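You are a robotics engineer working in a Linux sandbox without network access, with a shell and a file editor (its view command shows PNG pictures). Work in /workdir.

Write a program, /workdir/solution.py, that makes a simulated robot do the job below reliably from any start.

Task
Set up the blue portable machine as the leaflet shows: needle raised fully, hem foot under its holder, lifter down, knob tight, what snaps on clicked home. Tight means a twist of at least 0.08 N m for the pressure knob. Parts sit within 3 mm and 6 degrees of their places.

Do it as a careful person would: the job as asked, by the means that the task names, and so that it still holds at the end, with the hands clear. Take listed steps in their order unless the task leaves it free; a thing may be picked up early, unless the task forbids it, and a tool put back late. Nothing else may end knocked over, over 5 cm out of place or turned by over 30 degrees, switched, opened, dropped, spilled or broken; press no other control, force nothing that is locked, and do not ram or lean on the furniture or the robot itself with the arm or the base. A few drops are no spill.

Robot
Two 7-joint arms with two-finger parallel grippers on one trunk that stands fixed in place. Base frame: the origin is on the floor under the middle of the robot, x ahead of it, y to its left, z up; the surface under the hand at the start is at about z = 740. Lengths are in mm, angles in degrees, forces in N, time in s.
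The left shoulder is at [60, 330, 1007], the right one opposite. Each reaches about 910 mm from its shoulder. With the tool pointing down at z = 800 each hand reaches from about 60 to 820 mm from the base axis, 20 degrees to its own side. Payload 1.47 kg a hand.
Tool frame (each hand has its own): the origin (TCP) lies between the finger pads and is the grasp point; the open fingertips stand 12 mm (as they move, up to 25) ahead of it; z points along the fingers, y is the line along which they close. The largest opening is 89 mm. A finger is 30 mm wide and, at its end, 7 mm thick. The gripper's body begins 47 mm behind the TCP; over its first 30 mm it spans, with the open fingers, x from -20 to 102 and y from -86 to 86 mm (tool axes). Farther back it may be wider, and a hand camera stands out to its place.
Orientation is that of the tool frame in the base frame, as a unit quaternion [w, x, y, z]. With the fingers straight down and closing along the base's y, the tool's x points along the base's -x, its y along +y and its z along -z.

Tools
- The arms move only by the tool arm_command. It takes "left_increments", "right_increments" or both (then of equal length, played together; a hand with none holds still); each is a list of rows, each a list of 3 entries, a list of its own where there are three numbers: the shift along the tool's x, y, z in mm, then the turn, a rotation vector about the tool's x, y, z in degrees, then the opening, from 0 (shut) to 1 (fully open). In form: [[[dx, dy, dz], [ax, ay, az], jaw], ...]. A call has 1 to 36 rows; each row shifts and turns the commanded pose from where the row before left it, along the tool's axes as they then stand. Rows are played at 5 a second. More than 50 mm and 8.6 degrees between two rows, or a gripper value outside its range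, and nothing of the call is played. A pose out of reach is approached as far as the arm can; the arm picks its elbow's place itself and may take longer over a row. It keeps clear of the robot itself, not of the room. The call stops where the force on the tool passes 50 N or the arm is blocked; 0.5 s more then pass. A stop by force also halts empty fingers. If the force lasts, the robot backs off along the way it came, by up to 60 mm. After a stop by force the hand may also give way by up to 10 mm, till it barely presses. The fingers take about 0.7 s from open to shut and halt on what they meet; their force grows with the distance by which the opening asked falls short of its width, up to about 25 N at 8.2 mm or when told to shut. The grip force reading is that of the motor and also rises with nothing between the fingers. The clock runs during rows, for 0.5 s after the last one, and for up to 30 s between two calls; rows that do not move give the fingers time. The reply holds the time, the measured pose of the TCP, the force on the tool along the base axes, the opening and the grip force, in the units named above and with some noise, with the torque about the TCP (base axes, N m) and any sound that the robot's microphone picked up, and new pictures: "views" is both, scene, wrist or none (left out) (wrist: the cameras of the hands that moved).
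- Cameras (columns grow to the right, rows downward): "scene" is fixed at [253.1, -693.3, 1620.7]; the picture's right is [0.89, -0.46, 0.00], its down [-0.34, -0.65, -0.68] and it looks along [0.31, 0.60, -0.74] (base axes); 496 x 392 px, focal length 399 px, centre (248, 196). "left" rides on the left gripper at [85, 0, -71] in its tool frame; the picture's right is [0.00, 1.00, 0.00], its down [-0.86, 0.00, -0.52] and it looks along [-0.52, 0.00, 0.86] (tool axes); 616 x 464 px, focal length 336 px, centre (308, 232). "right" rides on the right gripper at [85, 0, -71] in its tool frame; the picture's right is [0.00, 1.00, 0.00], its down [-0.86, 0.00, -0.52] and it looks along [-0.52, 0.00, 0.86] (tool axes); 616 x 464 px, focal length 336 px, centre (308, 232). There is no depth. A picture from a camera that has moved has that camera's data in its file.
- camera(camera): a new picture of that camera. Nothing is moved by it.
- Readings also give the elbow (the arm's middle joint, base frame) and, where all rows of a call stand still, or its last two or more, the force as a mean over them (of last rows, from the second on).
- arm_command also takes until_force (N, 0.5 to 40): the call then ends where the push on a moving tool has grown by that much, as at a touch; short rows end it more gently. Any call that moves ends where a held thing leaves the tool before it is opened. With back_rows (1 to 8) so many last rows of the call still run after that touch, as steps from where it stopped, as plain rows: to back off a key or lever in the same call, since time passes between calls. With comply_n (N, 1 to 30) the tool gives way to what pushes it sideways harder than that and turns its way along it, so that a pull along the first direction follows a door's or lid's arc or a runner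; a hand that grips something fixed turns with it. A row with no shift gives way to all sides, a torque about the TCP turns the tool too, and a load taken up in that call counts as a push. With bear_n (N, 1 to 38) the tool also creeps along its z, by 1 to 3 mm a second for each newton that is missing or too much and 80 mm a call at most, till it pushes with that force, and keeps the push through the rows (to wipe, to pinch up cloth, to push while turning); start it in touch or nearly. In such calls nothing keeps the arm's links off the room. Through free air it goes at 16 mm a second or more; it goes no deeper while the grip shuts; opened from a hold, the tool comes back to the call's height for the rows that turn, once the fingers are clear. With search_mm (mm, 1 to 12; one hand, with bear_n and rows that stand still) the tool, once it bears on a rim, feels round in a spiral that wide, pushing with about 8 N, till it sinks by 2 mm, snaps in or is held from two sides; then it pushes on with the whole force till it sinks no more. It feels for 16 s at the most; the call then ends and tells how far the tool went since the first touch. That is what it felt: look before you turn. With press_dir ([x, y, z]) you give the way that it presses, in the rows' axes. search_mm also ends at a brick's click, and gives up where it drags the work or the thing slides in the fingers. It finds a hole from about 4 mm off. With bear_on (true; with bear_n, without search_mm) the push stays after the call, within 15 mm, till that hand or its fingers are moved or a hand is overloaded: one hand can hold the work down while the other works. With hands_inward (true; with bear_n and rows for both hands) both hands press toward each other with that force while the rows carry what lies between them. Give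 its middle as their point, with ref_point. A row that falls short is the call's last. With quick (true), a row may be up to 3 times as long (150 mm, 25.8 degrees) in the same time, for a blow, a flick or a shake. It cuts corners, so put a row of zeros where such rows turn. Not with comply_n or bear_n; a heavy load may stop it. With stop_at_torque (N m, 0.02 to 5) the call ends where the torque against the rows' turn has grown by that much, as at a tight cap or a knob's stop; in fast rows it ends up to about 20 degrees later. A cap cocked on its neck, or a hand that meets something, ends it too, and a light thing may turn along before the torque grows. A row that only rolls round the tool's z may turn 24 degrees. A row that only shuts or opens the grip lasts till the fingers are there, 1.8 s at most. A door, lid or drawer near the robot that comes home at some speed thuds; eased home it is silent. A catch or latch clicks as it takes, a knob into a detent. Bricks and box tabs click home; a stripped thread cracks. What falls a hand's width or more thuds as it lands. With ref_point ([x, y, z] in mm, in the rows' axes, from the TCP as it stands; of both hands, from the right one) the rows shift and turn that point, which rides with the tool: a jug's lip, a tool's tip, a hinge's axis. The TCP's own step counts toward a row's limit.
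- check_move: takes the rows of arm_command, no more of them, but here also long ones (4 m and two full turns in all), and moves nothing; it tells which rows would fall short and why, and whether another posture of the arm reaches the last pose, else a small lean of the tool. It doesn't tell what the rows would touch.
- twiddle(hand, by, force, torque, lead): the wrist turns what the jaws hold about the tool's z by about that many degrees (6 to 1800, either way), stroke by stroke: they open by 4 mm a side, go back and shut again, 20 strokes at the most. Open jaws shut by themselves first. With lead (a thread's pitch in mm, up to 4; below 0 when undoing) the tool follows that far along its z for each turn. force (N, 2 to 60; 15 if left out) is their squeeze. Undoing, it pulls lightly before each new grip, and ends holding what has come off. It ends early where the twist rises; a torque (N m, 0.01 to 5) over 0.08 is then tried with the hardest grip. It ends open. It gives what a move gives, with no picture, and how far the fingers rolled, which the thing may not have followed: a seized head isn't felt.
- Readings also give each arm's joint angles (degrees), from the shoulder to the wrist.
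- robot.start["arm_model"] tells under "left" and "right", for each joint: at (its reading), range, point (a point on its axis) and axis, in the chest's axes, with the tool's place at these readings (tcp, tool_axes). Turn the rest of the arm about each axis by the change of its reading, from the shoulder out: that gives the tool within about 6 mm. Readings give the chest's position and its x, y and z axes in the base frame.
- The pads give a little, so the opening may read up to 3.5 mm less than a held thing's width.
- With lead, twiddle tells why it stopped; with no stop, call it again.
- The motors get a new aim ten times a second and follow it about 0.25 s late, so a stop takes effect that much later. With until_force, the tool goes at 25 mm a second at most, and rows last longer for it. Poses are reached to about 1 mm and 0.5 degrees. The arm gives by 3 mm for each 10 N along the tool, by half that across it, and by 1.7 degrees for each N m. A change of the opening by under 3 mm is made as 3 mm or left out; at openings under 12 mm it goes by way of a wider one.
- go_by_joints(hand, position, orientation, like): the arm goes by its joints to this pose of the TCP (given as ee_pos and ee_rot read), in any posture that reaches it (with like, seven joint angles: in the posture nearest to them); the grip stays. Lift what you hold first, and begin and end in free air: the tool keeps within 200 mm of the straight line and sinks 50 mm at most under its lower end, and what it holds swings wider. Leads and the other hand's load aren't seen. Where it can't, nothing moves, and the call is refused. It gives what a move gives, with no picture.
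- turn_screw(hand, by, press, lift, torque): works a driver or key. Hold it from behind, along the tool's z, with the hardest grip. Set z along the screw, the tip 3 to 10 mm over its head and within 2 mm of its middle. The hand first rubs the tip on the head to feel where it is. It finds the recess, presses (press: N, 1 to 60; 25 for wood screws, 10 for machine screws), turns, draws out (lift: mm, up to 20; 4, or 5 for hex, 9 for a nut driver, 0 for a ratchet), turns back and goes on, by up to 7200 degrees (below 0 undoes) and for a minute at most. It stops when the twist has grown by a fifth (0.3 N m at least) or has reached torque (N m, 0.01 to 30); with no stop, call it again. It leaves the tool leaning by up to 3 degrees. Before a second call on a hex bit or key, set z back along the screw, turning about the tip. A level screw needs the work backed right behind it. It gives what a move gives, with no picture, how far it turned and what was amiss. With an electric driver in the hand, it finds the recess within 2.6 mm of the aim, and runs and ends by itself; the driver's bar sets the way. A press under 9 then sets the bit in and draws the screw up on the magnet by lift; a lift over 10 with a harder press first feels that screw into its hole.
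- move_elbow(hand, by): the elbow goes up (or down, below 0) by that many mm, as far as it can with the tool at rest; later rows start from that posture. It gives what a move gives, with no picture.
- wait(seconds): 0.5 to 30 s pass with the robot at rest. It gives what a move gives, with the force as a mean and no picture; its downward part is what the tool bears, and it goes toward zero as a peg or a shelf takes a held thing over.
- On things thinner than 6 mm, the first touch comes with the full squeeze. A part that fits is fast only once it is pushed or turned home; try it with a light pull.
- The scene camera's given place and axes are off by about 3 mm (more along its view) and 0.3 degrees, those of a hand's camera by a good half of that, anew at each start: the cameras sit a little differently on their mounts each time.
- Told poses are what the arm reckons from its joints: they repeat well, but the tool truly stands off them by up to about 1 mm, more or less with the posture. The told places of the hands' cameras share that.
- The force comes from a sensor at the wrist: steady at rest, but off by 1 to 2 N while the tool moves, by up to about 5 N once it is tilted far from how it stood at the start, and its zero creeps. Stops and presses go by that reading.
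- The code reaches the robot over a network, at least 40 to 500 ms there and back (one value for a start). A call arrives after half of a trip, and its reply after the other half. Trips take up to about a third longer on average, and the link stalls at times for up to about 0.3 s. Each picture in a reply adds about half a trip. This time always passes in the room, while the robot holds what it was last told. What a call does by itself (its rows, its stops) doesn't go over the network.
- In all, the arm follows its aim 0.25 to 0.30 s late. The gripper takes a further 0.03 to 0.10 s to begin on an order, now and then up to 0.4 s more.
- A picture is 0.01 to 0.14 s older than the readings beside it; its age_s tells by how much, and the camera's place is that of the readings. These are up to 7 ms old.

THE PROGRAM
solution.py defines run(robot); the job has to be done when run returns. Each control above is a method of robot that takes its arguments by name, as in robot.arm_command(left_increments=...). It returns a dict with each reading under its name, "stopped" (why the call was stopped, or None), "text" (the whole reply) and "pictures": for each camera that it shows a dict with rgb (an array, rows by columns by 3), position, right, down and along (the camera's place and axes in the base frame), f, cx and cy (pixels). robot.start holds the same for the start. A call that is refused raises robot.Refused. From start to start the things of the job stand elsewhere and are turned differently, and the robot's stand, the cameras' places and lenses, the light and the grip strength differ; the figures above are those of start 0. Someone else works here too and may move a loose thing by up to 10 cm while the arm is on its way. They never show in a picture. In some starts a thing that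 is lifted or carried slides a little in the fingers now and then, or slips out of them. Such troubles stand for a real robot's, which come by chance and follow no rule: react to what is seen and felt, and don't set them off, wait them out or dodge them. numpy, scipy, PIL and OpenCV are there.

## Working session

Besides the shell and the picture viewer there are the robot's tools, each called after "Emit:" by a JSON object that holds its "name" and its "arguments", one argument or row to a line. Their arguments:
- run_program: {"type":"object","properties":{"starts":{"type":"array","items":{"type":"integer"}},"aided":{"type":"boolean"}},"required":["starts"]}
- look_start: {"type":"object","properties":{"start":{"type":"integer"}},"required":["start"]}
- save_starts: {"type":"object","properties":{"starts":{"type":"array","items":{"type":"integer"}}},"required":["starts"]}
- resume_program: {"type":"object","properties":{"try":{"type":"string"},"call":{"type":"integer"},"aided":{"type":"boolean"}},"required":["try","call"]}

Start 0 reads:
clock: 0.0
left_ee_pos: [358.6, 157.3, 1155.4]
left_ee_rot: [-0.001, -0.001, 1.0, 0.0]
left_ft_force: [0.0, 0.0, 0.0]
left_ft_torque: [0.0, 0.0, 0.0]
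left_grip_width: 88.7
left_grasp_force: 0.0
left_joint angles: [62.3, -25.6, -22.9, 108.0, -9.7, 95.8, -139.4]
left_elbow: [38.9, 413.1, 1292.0]
right_ee_pos: [357.1, -160.4, 1179.2]
right_ee_rot: [0.0, -0.001, 1.0, 0.0]
right_ft_force: [0.0, 0.0, 0.0]
right_ft_torque: [0.0, 0.0, 0.0]
right_grip_width: 88.7
right_grasp_force: 0.0
right_joint angles: [70.2, -26.2, -27.6, 103.1, -12.0, 100.2, -137.1]
right_elbow: [53.1, -420.9, 1290.0]
chest position: [-0.1, 0.0, 1006.8]
chest axes: [[1.0, 0.0004, 0.0], [-0.0004, 1.0, 0.0], [0.0, 0.0, 1.0]]
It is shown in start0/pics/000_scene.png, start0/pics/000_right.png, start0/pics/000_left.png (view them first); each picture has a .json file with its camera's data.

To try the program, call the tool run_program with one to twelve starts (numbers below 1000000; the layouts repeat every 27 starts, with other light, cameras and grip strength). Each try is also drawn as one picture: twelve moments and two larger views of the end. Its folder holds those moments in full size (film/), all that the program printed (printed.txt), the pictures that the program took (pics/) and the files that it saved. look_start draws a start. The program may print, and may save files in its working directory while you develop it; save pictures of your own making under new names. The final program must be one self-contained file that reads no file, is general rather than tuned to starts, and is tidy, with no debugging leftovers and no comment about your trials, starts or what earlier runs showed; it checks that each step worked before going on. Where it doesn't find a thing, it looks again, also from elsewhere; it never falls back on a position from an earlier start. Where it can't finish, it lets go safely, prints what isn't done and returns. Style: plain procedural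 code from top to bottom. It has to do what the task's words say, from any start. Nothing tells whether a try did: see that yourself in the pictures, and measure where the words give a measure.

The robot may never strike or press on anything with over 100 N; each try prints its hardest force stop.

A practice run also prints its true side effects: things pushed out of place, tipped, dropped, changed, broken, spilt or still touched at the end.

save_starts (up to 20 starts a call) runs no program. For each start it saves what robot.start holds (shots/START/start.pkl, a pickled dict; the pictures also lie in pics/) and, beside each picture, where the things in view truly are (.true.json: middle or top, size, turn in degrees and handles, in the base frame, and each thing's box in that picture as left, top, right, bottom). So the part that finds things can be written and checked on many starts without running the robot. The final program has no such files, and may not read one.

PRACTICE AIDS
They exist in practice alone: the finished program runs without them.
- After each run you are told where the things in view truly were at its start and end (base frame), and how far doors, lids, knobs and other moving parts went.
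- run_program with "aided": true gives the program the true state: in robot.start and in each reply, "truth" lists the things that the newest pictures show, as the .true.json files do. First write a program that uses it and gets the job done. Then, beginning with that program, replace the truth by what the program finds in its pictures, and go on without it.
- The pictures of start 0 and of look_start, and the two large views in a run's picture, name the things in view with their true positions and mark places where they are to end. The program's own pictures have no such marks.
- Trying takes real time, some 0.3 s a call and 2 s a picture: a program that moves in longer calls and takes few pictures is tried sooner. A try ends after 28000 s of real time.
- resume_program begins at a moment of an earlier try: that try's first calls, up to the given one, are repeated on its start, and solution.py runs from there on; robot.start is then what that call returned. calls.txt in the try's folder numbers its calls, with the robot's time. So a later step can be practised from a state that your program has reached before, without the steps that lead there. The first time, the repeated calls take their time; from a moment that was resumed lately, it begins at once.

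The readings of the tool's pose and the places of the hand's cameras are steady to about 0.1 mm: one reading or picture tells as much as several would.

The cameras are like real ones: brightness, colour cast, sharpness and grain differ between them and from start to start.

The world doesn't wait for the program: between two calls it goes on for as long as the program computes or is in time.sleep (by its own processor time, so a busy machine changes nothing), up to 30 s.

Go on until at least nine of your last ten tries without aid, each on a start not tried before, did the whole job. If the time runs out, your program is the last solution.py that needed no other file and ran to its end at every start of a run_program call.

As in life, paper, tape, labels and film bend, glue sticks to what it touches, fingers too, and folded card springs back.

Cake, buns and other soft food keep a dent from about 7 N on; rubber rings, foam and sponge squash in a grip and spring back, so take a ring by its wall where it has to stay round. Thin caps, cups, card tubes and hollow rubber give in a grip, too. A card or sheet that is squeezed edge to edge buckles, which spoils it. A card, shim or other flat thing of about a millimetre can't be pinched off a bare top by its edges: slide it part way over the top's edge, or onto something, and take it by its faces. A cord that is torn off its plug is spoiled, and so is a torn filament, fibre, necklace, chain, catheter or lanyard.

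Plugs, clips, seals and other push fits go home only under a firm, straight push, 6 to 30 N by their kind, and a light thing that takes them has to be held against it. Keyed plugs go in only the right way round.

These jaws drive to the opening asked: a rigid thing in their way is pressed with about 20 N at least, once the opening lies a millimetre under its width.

```bash
cd /workdir; ls -laR . | head -50; for f in start0/pics/*.json; do echo $f; cat $f; echo; done; nproc; free -g; python3 -V
```

```text
.:
total 16
drwxr-xr-x  4 agent agent 4096 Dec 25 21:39 .
drwxr-xr-x 22 root  root  4096 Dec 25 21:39 ..
drwxr-xr-x  2 agent agent 4096 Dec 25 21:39 pics
drwxr-xr-x  3 agent agent 4096 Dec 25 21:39 start0

./pics:
total 8
drwxr-xr-x 2 agent agent 4096 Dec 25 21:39 .
drwxr-xr-x 4 agent agent 4096 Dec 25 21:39 ..

./start0:
total 12
drwxr-xr-x 3 agent agent 4096 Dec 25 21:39 .
drwxr-xr-x 4 agent agent 4096 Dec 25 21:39 ..
drwxr-xr-x 2 agent agent 4096 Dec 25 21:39 pics

./start0/pics:
total 1096
drwxr-xr-x 2 agent agent   4096 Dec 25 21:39 .
drwxr-xr-x 3 agent agent   4096 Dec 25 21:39 ..
-rw-r--r-- 1 agent agent    194 Jan  1  1970 000_left.json
-rw-r--r-- 1 agent agent 398576 Jan  1  1970 000_left.png
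-rw-r--r-- 1 agent agent    192 Jan  1  1970 000_right.json
-rw-r--r-- 1 agent agent 385494 Jan  1  1970 000_right.png
-rw-r--r-- 1 agent agent    195 Jan  1  1970 000_scene.json
-rw-r--r-- 1 agent agent 307439 Jan  1  1970 000_scene.png
start0/pics/000_left.json
{"position": [273.2, 157.0, 1226.2], "right": [-0.0006, 1.0, 0.0014], "down": [0.8565, -0.0002, 0.5162], "along": [0.5162, 0.0014, -0.8565], "f": 336.3, "cx": 308.0, "cy": 232.0, "age_s": 0.117}
start0/pics/000_right.json
{"position": [272.0, -160.4, 1249.9], "right": [-0.0003, 1.0, 0.001], "down": [0.8561, -0.0003, 0.5169], "along": [0.5169, 0.001, -0.8561], "f": 336.3, "cx": 308.0, "cy": 232.0, "age_s": 0.12}
start0/pics/000_scene.json
{"position": [253.1, -693.3, 1620.7], "right": [0.8874, -0.461, 0.0], "down": [-0.3397, -0.6539, -0.676], "along": [0.3117, 0.5999, -0.7369], "f": 399.1, "cx": 248.0, "cy": 196.0, "age_s": 0.088}
2
               total        used        free      shared  buff/cache   available
Mem:               3           0           3           0           0           3
Swap:              0           0           0
Python 3.13.15
```

View /workdir/start0/pics/000_scene.png

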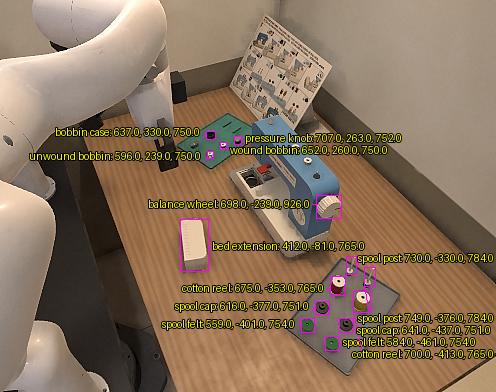

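View /workdir/start0/pics/000_right.png

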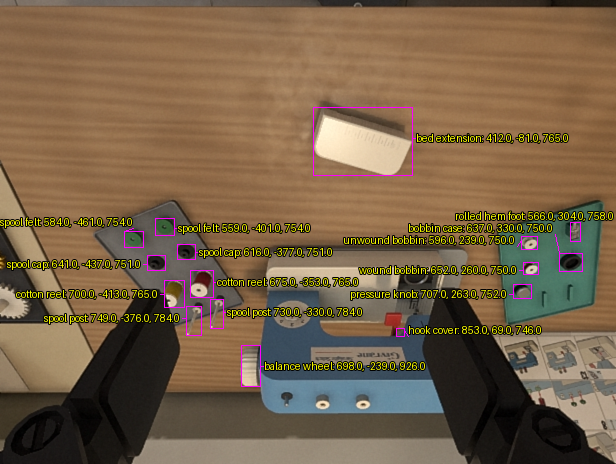

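View /workdir/start0/pics/000_left.png

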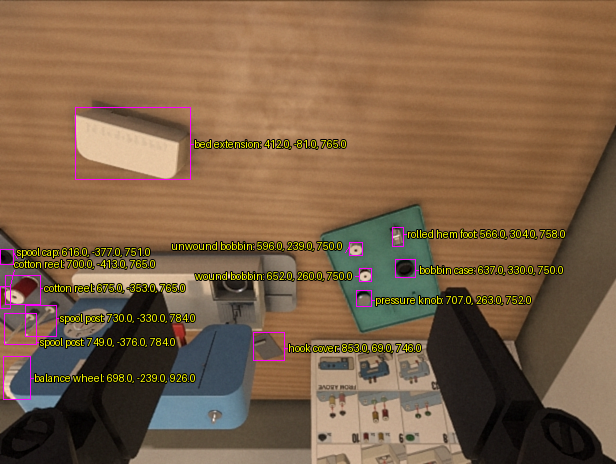

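Emit:
{"name": "save_starts", "arguments": {
  "starts": [0,1,2,3,4,5,6,7,8,9,10,11,12,13,14,15,16,17,18,19]
}}

```text
shots/0: start.pkl, pics/000_scene.true.json, pics/000_right.true.json, pics/000_left.true.json
shots/1: start.pkl, pics/000_scene.true.json, pics/000_right.true.json, pics/000_left.true.json
shots/2: start.pkl, pics/000_scene.true.json, pics/000_right.true.json, pics/000_left.true.json
shots/3: start.pkl, pics/000_scene.true.json, pics/000_right.true.json, pics/000_left.true.json
shots/4: start.pkl, pics/000_scene.true.json, pics/000_right.true.json, pics/000_left.true.json
shots/5: start.pkl, pics/000_scene.true.json, pics/000_right.true.json, pics/000_left.true.json
shots/6: start.pkl, pics/000_scene.true.json, pics/000_right.true.json, pics/000_left.true.json
shots/7: start.pkl, pics/000_scene.true.json, pics/000_right.true.json, pics/000_left.true.json
shots/8: start.pkl, pics/000_scene.true.json, pics/000_right.true.json, pics/000_left.true.json
shots/9: start.pkl, pics/000_scene.true.json, pics/000_right.true.json, pics/000_left.true.json
shots/10: start.pkl, pics/000_scene.true.json, pics/000_right.true.json, pics/000_left.true.json
shots/11: start.pkl, pics/000_scene.true.json, pics/000_right.true.json, pics/000_left.true.json
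shots/12: start.pkl, pics/000_scene.true.json, pics/000_right.true.json, pics/000_left.true.json
shots/13: start.pkl, pics/000_scene.true.json, pics/000_right.true.json, pics/000_left.true.json
shots/14: start.pkl, pics/000_scene.true.json, pics/000_right.true.json, pics/000_left.true.json
shots/15: start.pkl, pics/000_scene.true.json, pics/000_right.true.json, pics/000_left.true.json
shots/16: start.pkl, pics/000_scene.true.json, pics/000_right.true.json, pics/000_left.true.json
shots/17: start.pkl, pics/000_scene.true.json, pics/000_right.true.json, pics/000_left.true.json
shots/18: start.pkl, pics/000_scene.true.json, pics/000_right.true.json, pics/000_left.true.json
shots/19: start.pkl, pics/000_scene.true.json, pics/000_right.true.json, pics/000_left.true.json
```

Emit:
{"name": "look_start", "arguments": {
  "start": 1
}}

```text
clock: 0.0
left_ee_pos: [351.5, 172.0, 1133.2]
left_ee_rot: [0.001, 0.001, 1.0, 0.0]
left_ft_force: [0.0, 0.0, 0.0]
left_ft_torque: [0.0, 0.0, 0.0]
left_grip_width: 88.8
left_grasp_force: 0.0
left_joint angles: [69.3, -31.8, -27.7, 114.5, -14.2, 94.0, -135.9]
left_elbow: [42.0, 445.9, 1280.8]
right_ee_pos: [385.0, -72.5, 1091.5]
right_ee_rot: [0.001, -0.001, 1.0, 0.0]
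right_ft_force: [0.0, 0.0, 0.0]
right_ft_torque: [0.0, 0.0, 0.0]
right_grip_width: 88.8
right_grasp_force: 0.1
right_joint angles: [40.4, -12.3, -1.8, 109.6, -0.4, 82.7, -141.3]
right_elbow: [53.1, -339.0, 1304.0]
chest position: [-0.0, -0.1, 1007.0]
chest axes: [[1.0, 0.0004, 0.0], [-0.0004, 1.0, 0.0], [0.0, 0.0, 1.0]]
pictures: runs/002_start1/pics/000_scene.png, runs/002_start1/pics/000_right.png, runs/002_start1/pics/000_left.png
```

```bash
cd /workdir; ls -R shots/0 runs; for c in scene right left; do python3 -c "
import json
d=json.load(open('shots/0/pics/000_$c.true.json'))
print(type(d))
for t in (d if isinstance(d,list) else d.items()): print(t)
"; done; python3 -c "
import pickle
d=pickle.load(open('shots/0/start.pkl','rb'))
for k,v in d.items():
    print(k, v if k!='pictures' else {c:list(p.keys()) for c,p in v.items()})
"; pip list 2>/dev/null
```

```text
runs:
002_start1

runs/002_start1:
pics

runs/002_start1/pics:
000_left.json
000_left.png
000_right.json
000_right.png
000_scene.json
000_scene.png

shots/0:
pics
start.pkl

shots/0/pics:
000_left.json
000_left.png
000_left.true.json
000_right.json
000_right.png
000_right.true.json
000_scene.json
000_scene.png
000_scene.true.json
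<class 'dict'>
('time_s', 0.0)
('things', [{'name': 'bobbin case', 'centre': [637.0, 330.0, 750.0], 'size': [33.0, 33.0, 13.0], 'yaw': -69.0, 'tilt': 0, 'foot_top_z': [744.0, 757.0], 'box': [206, 131, 215, 139]}, {'name': 'wound bobbin', 'centre': [652.0, 260.0, 750.0], 'size': [21.0, 20.0, 12.0], 'yaw': -69.0, 'tilt': 0, 'foot_top_z': [744.0, 755.0], 'box': [220, 142, 226, 149]}, {'name': 'bed extension', 'centre': [412.0, -81.0, 765.0], 'size': [57.0, 130.0, 50.0], 'yaw': 164.0, 'tilt': 0, 'foot_top_z': [740.0, 790.0], 'box': [180, 219, 208, 271]}, {'name': 'rolled hem foot', 'centre': [566.0, 304.0, 758.0], 'size': [15.0, 37.0, 5.0], 'yaw': -69.0, 'tilt': 0, 'foot_top_z': [756.0, 761.0]}, {'name': 'spool felt', 'centre': [559.0, -401.0, 754.0], 'size': [30.0, 29.0, 5.0], 'yaw': -67.0, 'tilt': 0, 'foot_top_z': [752.0, 757.0], 'box': [301, 318, 314, 332]}, {'name': 'cotton reel', 'centre': [675.0, -353.0, 765.0], 'size': [30.0, 29.0, 42.0], 'yaw': -67.0, 'tilt': 0, 'foot_top_z': [744.0, 786.0], 'box': [330, 276, 345, 295]}, {'name': 'spool felt', 'centre': [584.0, -461.0, 754.0], 'size': [30.0, 29.0, 5.0], 'yaw': -67.0, 'tilt': 0, 'foot_top_z': [752.0, 757.0], 'box': [325, 336, 339, 350]}, {'name': 'cotton reel', 'centre': [700.0, -413.0, 765.0], 'size': [30.0, 29.0, 42.0], 'yaw': -67.0, 'tilt': 0, 'foot_top_z': [744.0, 786.0], 'box': [353, 291, 370, 312]}, {'name': 'hook cover', 'centre': [853.0, 69.0, 746.0], 'size': [73.0, 48.0, 12.0], 'yaw': -155.0, 'tilt': 0, 'foot_top_z': [740.0, 752.0]}, {'name': 'unwound bobbin', 'centre': [596.0, 239.0, 750.0], 'size': [21.0, 20.0, 12.0], 'yaw': -69.0, 'tilt': 0, 'foot_top_z': [744.0, 755.0], 'box': [207, 151, 213, 158]}, {'name': 'pressure knob', 'centre': [707.0, 263.0, 752.0], 'size': [26.0, 26.0, 16.0], 'yaw': -69.0, 'tilt':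 0, 'foot_top_z': [744.0, 760.0], 'box': [234, 136, 241, 144]}, {'name': 'spool post', 'centre': [730.0, -330.0, 784.0], 'size': [16.0, 16.0, 75.0], 'yaw': -67.0, 'tilt': 0, 'foot_top_z': [747.0, 822.0], 'box': [346, 256, 356, 274]}, {'name': 'spool cap', 'centre': [616.0, -377.0, 751.0], 'size': [32.0, 30.0, 14.0], 'yaw': -67.0, 'tilt': 0, 'foot_top_z': [744.0, 758.0], 'box': [315, 301, 329, 314]}, {'name': 'spool post', 'centre': [749.0, -376.0, 784.0], 'size': [16.0, 16.0, 75.0], 'yaw': -67.0, 'tilt': 0, 'foot_top_z': [747.0, 822.0], 'box': [364, 267, 375, 286]}, {'name': 'spool cap', 'centre': [641.0, -437.0, 751.0], 'size': [32.0, 30.0, 14.0], 'yaw': -67.0, 'tilt': 0, 'foot_top_z': [744.0, 758.0], 'box': [339, 318, 353, 332]}, {'name': 'balance wheel', 'centre': [698.0, -239.0, 926.0], 'handles': [[698.0, -239.0, 926.0]], 'moves': 'turns', 'axis': [0.0, -1.0, 0.0], 'pivot': [698.0, -239.0, 926.0], 'now': -0.0, 'shut_open': [0.0, 200.0], 'box': [316, 195, 341, 218]}])
<class 'dict'>
('time_s', 0.0)
('things', [{'name': 'bobbin case', 'centre': [637.0, 330.0, 750.0], 'size': [33.0, 33.0, 13.0], 'yaw': -69.0, 'tilt': 0, 'foot_top_z': [744.0, 757.0], 'box': [559, 253, 582, 271]}, {'name': 'wound bobbin', 'centre': [652.0, 260.0, 750.0], 'size': [21.0, 20.0, 12.0], 'yaw': -69.0, 'tilt': 0, 'foot_top_z': [744.0, 755.0], 'box': [523, 262, 538, 274]}, {'name': 'bed extension', 'centre': [412.0, -81.0, 765.0], 'size': [57.0, 130.0, 50.0], 'yaw': 164.0, 'tilt': 0, 'foot_top_z': [740.0, 790.0], 'box': [313, 107, 412, 175]}, {'name': 'rolled hem foot', 'centre': [566.0, 304.0, 758.0], 'size': [15.0, 37.0, 5.0], 'yaw': -69.0, 'tilt': 0, 'foot_top_z': [756.0, 761.0], 'box': [570, 222, 580, 241]}, {'name': 'spool felt', 'centre': [559.0, -401.0, 754.0], 'size': [30.0, 29.0, 5.0],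 'yaw': -67.0, 'tilt': 0, 'foot_top_z': [752.0, 757.0], 'box': [155, 218, 174, 235]}, {'name': 'cotton reel', 'centre': [675.0, -353.0, 765.0], 'size': [30.0, 29.0, 42.0], 'yaw': -67.0, 'tilt': 0, 'foot_top_z': [744.0, 786.0], 'box': [190, 270, 213, 297]}, {'name': 'spool felt', 'centre': [584.0, -461.0, 754.0], 'size': [30.0, 29.0, 5.0], 'yaw': -67.0, 'tilt': 0, 'foot_top_z': [752.0, 757.0], 'box': [124, 231, 143, 247]}, {'name': 'cotton reel', 'centre': [700.0, -413.0, 765.0], 'size': [30.0, 29.0, 42.0], 'yaw': -67.0, 'tilt': 0, 'foot_top_z': [744.0, 786.0], 'box': [164, 280, 184, 307]}, {'name': 'hook cover', 'centre': [853.0, 69.0, 746.0], 'size': [73.0, 48.0, 12.0], 'yaw': -155.0, 'tilt': 0, 'foot_top_z': [740.0, 752.0], 'box': [396, 328, 404, 336]}, {'name': 'unwound bobbin', 'centre': [596.0, 239.0, 750.0], 'size': [21.0, 20.0, 12.0], 'yaw': -69.0, 'tilt': 0, 'foot_top_z': [744.0, 755.0], 'box': [521, 236, 537, 249]}, {'name': 'pressure knob', 'centre': [707.0, 263.0, 752.0], 'size': [26.0, 26.0, 16.0], 'yaw': -69.0, 'tilt': 0, 'foot_top_z': [744.0, 760.0], 'box': [513, 284, 531, 298]}, {'name': 'spool post', 'centre': [730.0, -330.0, 784.0], 'size': [16.0, 16.0, 75.0], 'yaw': -67.0, 'tilt': 0, 'foot_top_z': [747.0, 822.0], 'box': [210, 299, 223, 328]}, {'name': 'spool cap', 'centre': [616.0, -377.0, 751.0], 'size': [32.0, 30.0, 14.0], 'yaw': -67.0, 'tilt': 0, 'foot_top_z': [744.0, 758.0], 'box': [177, 244, 195, 259]}, {'name': 'spool post', 'centre': [749.0, -376.0, 784.0], 'size': [16.0, 16.0, 75.0], 'yaw': -67.0, 'tilt': 0, 'foot_top_z': [747.0, 822.0], 'box': [186, 306, 201, 335]}, {'name': 'spool cap', 'centre': [641.0, -437.0, 751.0], 'size': [32.0, 30.0, 14.0], 'yaw': -67.0, 'tilt': 0, 'foot_top_z': [744.0, 758.0], 'box': [147, 255, 165, 270]}, {'name': 'balance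 wheel', 'centre': [698.0, -239.0, 926.0], 'handles': [[698.0, -239.0, 926.0]], 'moves': 'turns', 'axis': [0.0, -1.0, 0.0], 'pivot': [698.0, -239.0, 926.0], 'now': -0.0, 'shut_open': [0.0, 200.0], 'box': [241, 345, 260, 386]}])
<class 'dict'>
('time_s', 0.0)
('things', [{'name': 'bobbin case', 'centre': [637.0, 330.0, 750.0], 'size': [33.0, 33.0, 13.0], 'yaw': -69.0, 'tilt': 0, 'foot_top_z': [744.0, 757.0], 'box': [395, 259, 415, 277]}, {'name': 'wound bobbin', 'centre': [652.0, 260.0, 750.0], 'size': [21.0, 20.0, 12.0], 'yaw': -69.0, 'tilt': 0, 'foot_top_z': [744.0, 755.0], 'box': [359, 268, 371, 281]}, {'name': 'bed extension', 'centre': [412.0, -81.0, 765.0], 'size': [57.0, 130.0, 50.0], 'yaw': 164.0, 'tilt': 0, 'foot_top_z': [740.0, 790.0], 'box': [75, 107, 190, 179]}, {'name': 'rolled hem foot', 'centre': [566.0, 304.0, 758.0], 'size': [15.0, 37.0, 5.0], 'yaw': -69.0, 'tilt': 0, 'foot_top_z': [756.0, 761.0], 'box': [392, 227, 403, 246]}, {'name': 'spool felt', 'centre': [559.0, -401.0, 754.0], 'size': [30.0, 29.0, 5.0], 'yaw': -67.0, 'tilt': 0, 'foot_top_z': [752.0, 757.0]}, {'name': 'cotton reel', 'centre': [675.0, -353.0, 765.0], 'size': [30.0, 29.0, 42.0], 'yaw': -67.0, 'tilt': 0, 'foot_top_z': [744.0, 786.0], 'box': [5, 275, 40, 304]}, {'name': 'spool felt', 'centre': [584.0, -461.0, 754.0], 'size': [30.0, 29.0, 5.0], 'yaw': -67.0, 'tilt': 0, 'foot_top_z': [752.0, 757.0]}, {'name': 'cotton reel', 'centre': [700.0, -413.0, 765.0], 'size': [30.0, 29.0, 42.0], 'yaw': -67.0, 'tilt': 0, 'foot_top_z': [744.0, 786.0], 'box': [0, 286, 10, 308]}, {'name': 'hook cover', 'centre': [853.0, 69.0, 746.0], 'size': [73.0, 48.0, 12.0], 'yaw': -155.0, 'tilt': 0, 'foot_top_z': [740.0, 752.0], 'box': [253, 332, 284, 360]}, {'name': 'unwound bobbin', 'centre': [596.0, 239.0, 750.0],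 'size': [21.0, 20.0, 12.0], 'yaw': -69.0, 'tilt': 0, 'foot_top_z': [744.0, 755.0], 'box': [349, 242, 362, 255]}, {'name': 'pressure knob', 'centre': [707.0, 263.0, 752.0], 'size': [26.0, 26.0, 16.0], 'yaw': -69.0, 'tilt': 0, 'foot_top_z': [744.0, 760.0], 'box': [356, 290, 371, 306]}, {'name': 'spool post', 'centre': [730.0, -330.0, 784.0], 'size': [16.0, 16.0, 75.0], 'yaw': -67.0, 'tilt': 0, 'foot_top_z': [747.0, 822.0], 'box': [25, 305, 56, 336]}, {'name': 'spool cap', 'centre': [616.0, -377.0, 751.0], 'size': [32.0, 30.0, 14.0], 'yaw': -67.0, 'tilt': 0, 'foot_top_z': [744.0, 758.0], 'box': [0, 249, 13, 264]}, {'name': 'spool post', 'centre': [749.0, -376.0, 784.0], 'size': [16.0, 16.0, 75.0], 'yaw': -67.0, 'tilt': 0, 'foot_top_z': [747.0, 822.0], 'box': [4, 313, 36, 344]}, {'name': 'spool cap', 'centre': [641.0, -437.0, 751.0], 'size': [32.0, 30.0, 14.0], 'yaw': -67.0, 'tilt': 0, 'foot_top_z': [744.0, 758.0]}, {'name': 'balance wheel', 'centre': [698.0, -239.0, 926.0], 'handles': [[698.0, -239.0, 926.0]], 'moves': 'turns', 'axis': [0.0, -1.0, 0.0], 'pivot': [698.0, -239.0, 926.0], 'now': -0.0, 'shut_open': [0.0, 200.0], 'box': [3, 356, 30, 399]}])
stopped None
text clock: 0.0
left_ee_pos: [358.6, 157.3, 1155.4]
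left_ee_rot: [-0.001, -0.001, 1.0, 0.0]
left_ft_force: [0.0, 0.0, 0.0]
left_ft_torque: [0.0, 0.0, 0.0]
left_grip_width: 88.7
left_grasp_force: 0.0
left_joint angles: [62.3, -25.6, -22.9, 108.0, -9.7, 95.8, -139.4]
left_elbow: [38.9, 413.1, 1292.0]
right_ee_pos: [357.1, -160.4, 1179.2]
right_ee_rot: [0.0, -0.001, 1.0, 0.0]
right_ft_force: [0.0, 0.0, 0.0]
right_ft_torque: [0.0, 0.0, 0.0]
right_grip_width: 88.7
right_grasp_force: 0.0
right_joint angles: [70.2, -26.2, -27.6, 103.1, -12.0, 100.2, -137.1]
right_elbow: [53.1, -420.9, 1290.0]
chest position: [-0.1, 0.0, 1006.8]
chest axes: [[1.0, 0.0004, 0.0], [-0.0004, 1.0, 0.0], [0.0, 0.0, 1.0]]
clock 0.0
left_ee_pos [358.6, 157.3, 1155.4]
left_ee_rot [-0.001, -0.001, 1.0, 0.0]
left_ft_force [0.0, 0.0, 0.0]
left_ft_torque [0.0, 0.0, 0.0]
left_grip_width 88.7
left_grasp_force 0.0
left_joint angles [62.3, -25.6, -22.9, 108.0, -9.7, 95.8, -139.4]
left_elbow [38.9, 413.1, 1292.0]
right_ee_pos [357.1, -160.4, 1179.2]
right_ee_rot [0.0, -0.001, 1.0, 0.0]
right_ft_force [0.0, 0.0, 0.0]
right_ft_torque [0.0, 0.0, 0.0]
right_grip_width 88.7
right_grasp_force 0.0
right_joint angles [70.2, -26.2, -27.6, 103.1, -12.0, 100.2, -137.1]
right_elbow [53.1, -420.9, 1290.0]
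chest position [-0.1, 0.0, 1006.8]
chest axes [[1.0, 0.0004, 0.0], [-0.0004, 1.0, 0.0], [0.0, 0.0, 1.0]]
pictures {'scene': ['position', 'right', 'down', 'along', 'f', 'cx', 'cy', 'age_s', 'rgb'], 'right': ['position', 'right', 'down', 'along', 'f', 'cx', 'cy', 'age_s', 'rgb'], 'left': ['position', 'right', 'down', 'along', 'f', 'cx', 'cy', 'age_s', 'rgb']}
arm_model {'left': {'at': [62.34, -25.6, -22.86, 108.03, -9.69, 95.77, -139.39], 'range': [[-175.0, 175.0], [-116.0, 118.0], [-175.0, 175.0], [-3.0, 181.0], [-175.0, 175.0], [-95.0, 178.0], [-175.0, 175.0]], 'point': [[60.0, 330.0, 0.0], [60.0, 330.0, 0.0], [1.2, 442.1, 264.2], [39.5, 413.0, 285.1], [301.2, 206.3, 395.2], [301.2, 206.3, 395.2], [358.9, 156.9, 298.1]], 'axis': [[0.0, 0.0, -1.0], [0.8857, 0.4642, 0.0], [0.2006, -0.3828, -0.9018], [0.6535, 0.7381, -0.1679], [-0.7561, 0.6468, -0.0994], [0.6501, 0.7599, -0.0004], [0.0011, -0.0005, 1.0]], 'slides': [False, False, False, False, False, False, False], 'tcp': [358.7, 157.0, 148.3], 'tool_axes': [[-1.0, -0.0011, 0.0011], [-0.0011, 1.0, 0.0005], [-0.0011, 0.0005, -1.0]]}, 'right': {'at': [70.24, -26.18, -27.65, 103.07, -11.99, 100.24, -137.15], 'range': [[-175.0, 175.0], [-116.0, 118.0], [-175.0, 175.0], [-3.0, 181.0], [-175.0, 175.0], [-95.0, 178.0], [-175.0, 175.0]], 'point': [[60.0, -330.0, 0.0], [60.0, -330.0, 0.0], [16.3, -451.7, 262.9], [53.3, -420.6, 283.5], [301.3, -212.2, 419.0], [301.3, -212.2, 419.0], [357.0, -160.5, 322.0]], 'axis': [[0.0, 0.0, 1.0], [-0.9411, 0.3381, 0.0], [-0.1492, -0.4153, 0.8974], [-0.6929, 0.6914, 0.2048], [0.7209, 0.6698, 0.1778], [-0.6807, 0.7326, 0.0003], [-0.0001, 0.0003, -1.0]], 'slides': [False, False, False, False, False, False, False], 'tcp': [357.0, -160.4, 172.2], 'tool_axes': [[-1.0, -0.0008, 0.0001], [-0.0008, 1.0, 0.0003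], [-0.0001, 0.0003, -1.0]]}}
```

View /workdir/runs/002_start1/pics/000_scene.png

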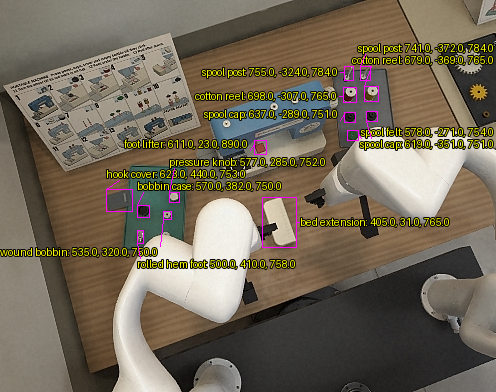

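```bash
cd /workdir; mkdir -p tmp; cat > mont.py <<'E'
import sys,cv2,numpy as np
def mont(files,cols,out,scale=1.0,crop=None):
    ims=[]
    for f in files:
        im=cv2.imread(f)
        if crop: im=im[crop[1]:crop[3],crop[0]:crop[2]]
        im=cv2.resize(im,None,fx=scale,fy=scale,interpolation=cv2.INTER_CUBIC if scale>1 else cv2.INTER_AREA)
        cv2.putText(im,'/'.join(f.split('/')[-3:]).replace('/pics',''),(3,12),0,0.4,(0,255,255),1)
        ims.append(im)
    h=max(i.shape[0] for i in ims);w=max(i.shape[1] for i in ims)
    rows=(len(ims)+cols-1)//cols
    o=np.zeros((rows*h,cols*w,3),np.uint8)
    for k,i in enumerate(ims):
        o[k//cols*h:k//cols*h+i.shape[0],k%cols*w:k%cols*w+i.shape[1]]=i
    cv2.imwrite(out,o)
if __name__=='__main__':
    mont(sys.argv[4:],int(sys.argv[2]),sys.argv[1],float(sys.argv[3]))
E
python3 mont.py tmp/m1.png 4 1 shots/{0,1,2,3,4,5,6,7,8,9,10,11}/pics/000_scene.png
python3 mont.py tmp/m2.png 4 0.8 shots/{0,1,2,3,4,5,6,7,8,9,10,11}/pics/000_left.png
python3 - <<'E'
import json,glob
for s in range(20):
    T={}
    for c in ['scene','left','right']:
        for t in json.load(open(f'shots/{s}/pics/000_{c}.true.json'))['things']:
            T[(t['name'],tuple(t['centre']))]=t
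    print(s,json.load(open(f'shots/{s}/pics/000_scene.json'))['position'])
    for k,t in sorted(T.items()):
        if t['name'] in('balance wheel','foot lifter','hook cover','bed extension','rolled hem foot') or 'size' not in t or t['name'] not in ('bobbin case','wound bobbin','spool felt','cotton reel','unwound bobbin','pressure knob','spool post','spool cap'):
            print('   ',t['name'],t['centre'],t.get('yaw'),t.get('axis'),t.get('pivot'),t.get('now'),t.get('shut_open'))
E
```

```text
0 [253.1, -693.3, 1620.7]
    balance wheel [698.0, -239.0, 926.0] None [0.0, -1.0, 0.0] [698.0, -239.0, 926.0] -0.0 [0.0, 200.0]
    bed extension [412.0, -81.0, 765.0] 164.0 None None None None
    hook cover [853.0, 69.0, 746.0] -155.0 None None None None
    rolled hem foot [566.0, 304.0, 758.0] -69.0 None None None None
1 [270.6, 170.0, 1939.0]
    bed extension [405.0, 31.0, 765.0] -92.0 None None None None
    foot lifter [611.0, 23.0, 890.0] None [0.0, -1.0, 0.0] [657.0, 26.0, 890.0] 0.1 [0.0, 50.0]
    hook cover [623.0, 440.0, 753.0] -96.0 None None None None
    rolled hem foot [500.0, 410.0, 758.0] -111.0 None None None None
2 [130.2, -937.8, 1845.5]
    bed extension [396.0, -153.0, 765.0] 109.0 None None None None
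    foot lifter [611.0, -77.0, 890.0] None [0.0, -1.0, 0.0] [657.0, -74.0, 890.0] 0.1 [0.0, 50.0]
    hook cover [421.0, 286.0, 752.0] 68.0 None None None None
    rolled hem foot [475.0, 225.0, 758.0] -56.0 None None None None
3 [-21.4, -655.2, 1182.0]
    balance wheel [698.0, -140.0, 926.0] None [0.0, -1.0, 0.0] [698.0, -139.0, 926.0] -0.0 [0.0, 200.0]
    bed extension [522.0, 60.0, 765.0] -179.0 None None None None
    hook cover [845.0, 75.0, 746.0] -141.0 None None None None
    rolled hem foot [528.0, 426.0, 758.0] -100.0 None None None None
4 [253.8, 319.4, 1931.8]
    bed extension [432.0, 64.0, 765.0] 171.0 None None None None
    foot lifter [611.0, -27.0, 890.0] None [0.0, -1.0, 0.0] [657.0, -24.0, 890.0] 0.1 [0.0, 50.0]
    hook cover [317.0, 171.0, 746.0] 162.0 None None None None
    rolled hem foot [519.0, 291.0, 758.0] -90.0 None None None None
5 [72.0, -320.2, 2224.5]
    balance wheel [648.0, -289.0, 926.0] None [0.0, -1.0, 0.0] [648.0, -289.0, 926.0] -0.0 [0.0, 200.0]
    bed extension [807.0, -261.0, 765.0] 73.0 None None None None
    hook cover [479.0, 357.0, 746.0] 36.0 None None None None
    rolled hem foot [519.0, 241.0, 758.0] -90.0 None None None None
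6 [-61.7, -1064.6, 1645.3]
    bed extension [426.0, -125.0, 765.0] 164.0 None None None None
    foot lifter [611.0, -27.0, 890.0] None [0.0, -1.0, 0.0] [657.0, -24.0, 890.0] 0.1 [0.0, 50.0]
    hook cover [421.0, 35.0, 746.0] 2.0 None None None None
    rolled hem foot [489.0, 316.0, 758.0] -82.0 None None None None
7 [213.8, 316.6, 1919.0]
    bed extension [390.0, -143.0, 765.0] -151.0 None None None None
    foot lifter [611.0, -27.0, 890.0] None [0.0, -1.0, 0.0] [657.0, -24.0, 890.0] 0.1 [0.0, 50.0]
    hook cover [437.0, 117.0, 746.0] -99.0 None None None None
    rolled hem foot [462.0, 336.0, 758.0] -109.0 None None None None
8 [-296.4, -1184.3, 2204.9]
    bed extension [411.0, 33.0, 765.0] -44.0 None None None None
    brass bush [555.0, -677.0, 749.0] -90.0 None None None None
    hook cover [483.0, 393.0, 752.0] 174.0 None None None None
    rolled hem foot [543.0, 331.0, 758.0] -73.0 None None None None
9 [36.4, 351.7, 2326.0]
    bed extension [453.0, 119.0, 765.0] 158.0 None None None None
    brass bush [555.0, -627.0, 749.0] -90.0 None None None None
    hook cover [715.0, 449.0, 757.0] -141.0 None None None None
    rolled hem foot [505.0, 451.0, 758.0] -104.0 None None None None
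10 [169.7, -262.2, 1960.1]
    bed extension [427.0, -97.0, 765.0] -177.0 None None None None
    foot lifter [611.0, -27.0, 890.0] None [0.0, -1.0, 0.0] [657.0, -24.0, 890.0] 0.1 [0.0, 50.0]
    hook cover [827.0, 82.0, 746.0] -67.0 None None None None
    rolled hem foot [473.0, 305.0, 758.0] -83.0 None None None None
11 [-131.1, -642.8, 2001.0]
    balance wheel [648.0, -239.0, 926.0] None [0.0, -1.0, 0.0] [648.0, -239.0, 926.0] -0.0 [0.0, 200.0]
    bed extension [443.0, -145.0, 765.0] -17.0 None None None None
    hook cover [411.0, 365.0, 746.0] -83.0 None None None None
    rolled hem foot [499.0, 296.0, 758.0] -78.0 None None None None
12 [-48.6, -891.8, 1312.9]
    bed extension [445.0, -29.0, 765.0] 114.0 None None None None
    foot lifter [611.0, -27.0, 890.0] None [0.0, -1.0, 0.0] [657.0, -24.0, 890.0] 0.1 [0.0, 50.0]
    hook cover [423.0, 200.0, 746.0] -123.0 None None None None
    rolled hem foot [524.0, 287.0, 758.0] -88.0 None None None None
13 [298.6, 201.1, 1927.9]
    balance wheel [698.0, -190.0, 926.0] None [0.0, -1.0, 0.0] [698.0, -189.0, 926.0] -0.0 [0.0, 200.0]
    bed extension [472.0, 3.0, 765.0] -73.0 None None None None
    hook cover [544.0, 273.0, 756.0] 84.0 None None None None
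    rolled hem foot [591.0, 365.0, 758.0] -93.0 None None None None
14 [91.6, -1004.3, 1168.3]
    bed extension [860.0, 41.0, 765.0] 27.0 None None None None
    brass bush [555.0, -677.0, 749.0] -90.0 None None None None
    hook cover [433.0, 210.0, 746.0] -164.0 None None None None
    rolled hem foot [576.0, 363.0, 758.0] -94.0 None None None None
15 [147.0, 470.6, 2287.7]
    balance wheel [648.0, -89.0, 926.0] None [0.0, -1.0, 0.0] [648.0, -89.0, 926.0] -0.0 [0.0, 200.0]
    bed extension [443.0, 189.0, 765.0] 142.0 None None None None
    hook cover [637.0, 476.0, 757.0] -161.0 None None None None
    rolled hem foot [438.0, 447.0, 758.0] -79.0 None None None None
16 [212.4, -776.3, 1469.0]
    balance wheel [698.0, -239.0, 926.0] None [0.0, -1.0, 0.0] [698.0, -239.0, 926.0] -0.0 [0.0, 200.0]
    bed extension [502.0, -144.0, 765.0] 127.0 None None None None
    hook cover [490.0, 33.0, 746.0] 96.0 None None None None
    rolled hem foot [535.0, 307.0, 758.0] -74.0 None None None None
17 [-222.7, -901.8, 2218.1]
    balance wheel [698.0, -189.0, 926.0] None [0.0, -1.0, 0.0] [698.0, -189.0, 926.0] -0.0 [0.0, 200.0]
    bed extension [489.0, -32.0, 765.0] -126.0 None None None None
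    hook cover [664.0, 278.0, 756.0] 48.0 None None None None
    rolled hem foot [485.0, 383.0, 758.0] -102.0 None None None None
18 [-184.5, -1246.5, 2153.2]
    bed extension [508.0, -218.0, 765.0] -119.0 None None None None
    foot lifter [661.0, -76.0, 890.0] None [0.0, -1.0, 0.0] [707.0, -74.0, 890.0] 0.1 [0.0, 50.0]
    hook cover [595.0, 351.0, 746.0] -165.0 None None None None
    rolled hem foot [585.0, 231.0, 758.0] -89.0 None None None None
19 [263.6, 56.3, 2012.1]
    balance wheel [648.0, -190.0, 926.0] None [0.0, -1.0, 0.0] [648.0, -189.0, 926.0] -0.0 [0.0, 200.0]
    bed extension [458.0, -63.0, 765.0] -80.0 None None None None
    hook cover [611.0, 308.0, 757.0] 150.0 None None None None
    rolled hem foot [428.0, 390.0, 758.0] -108.0 None None None None
```

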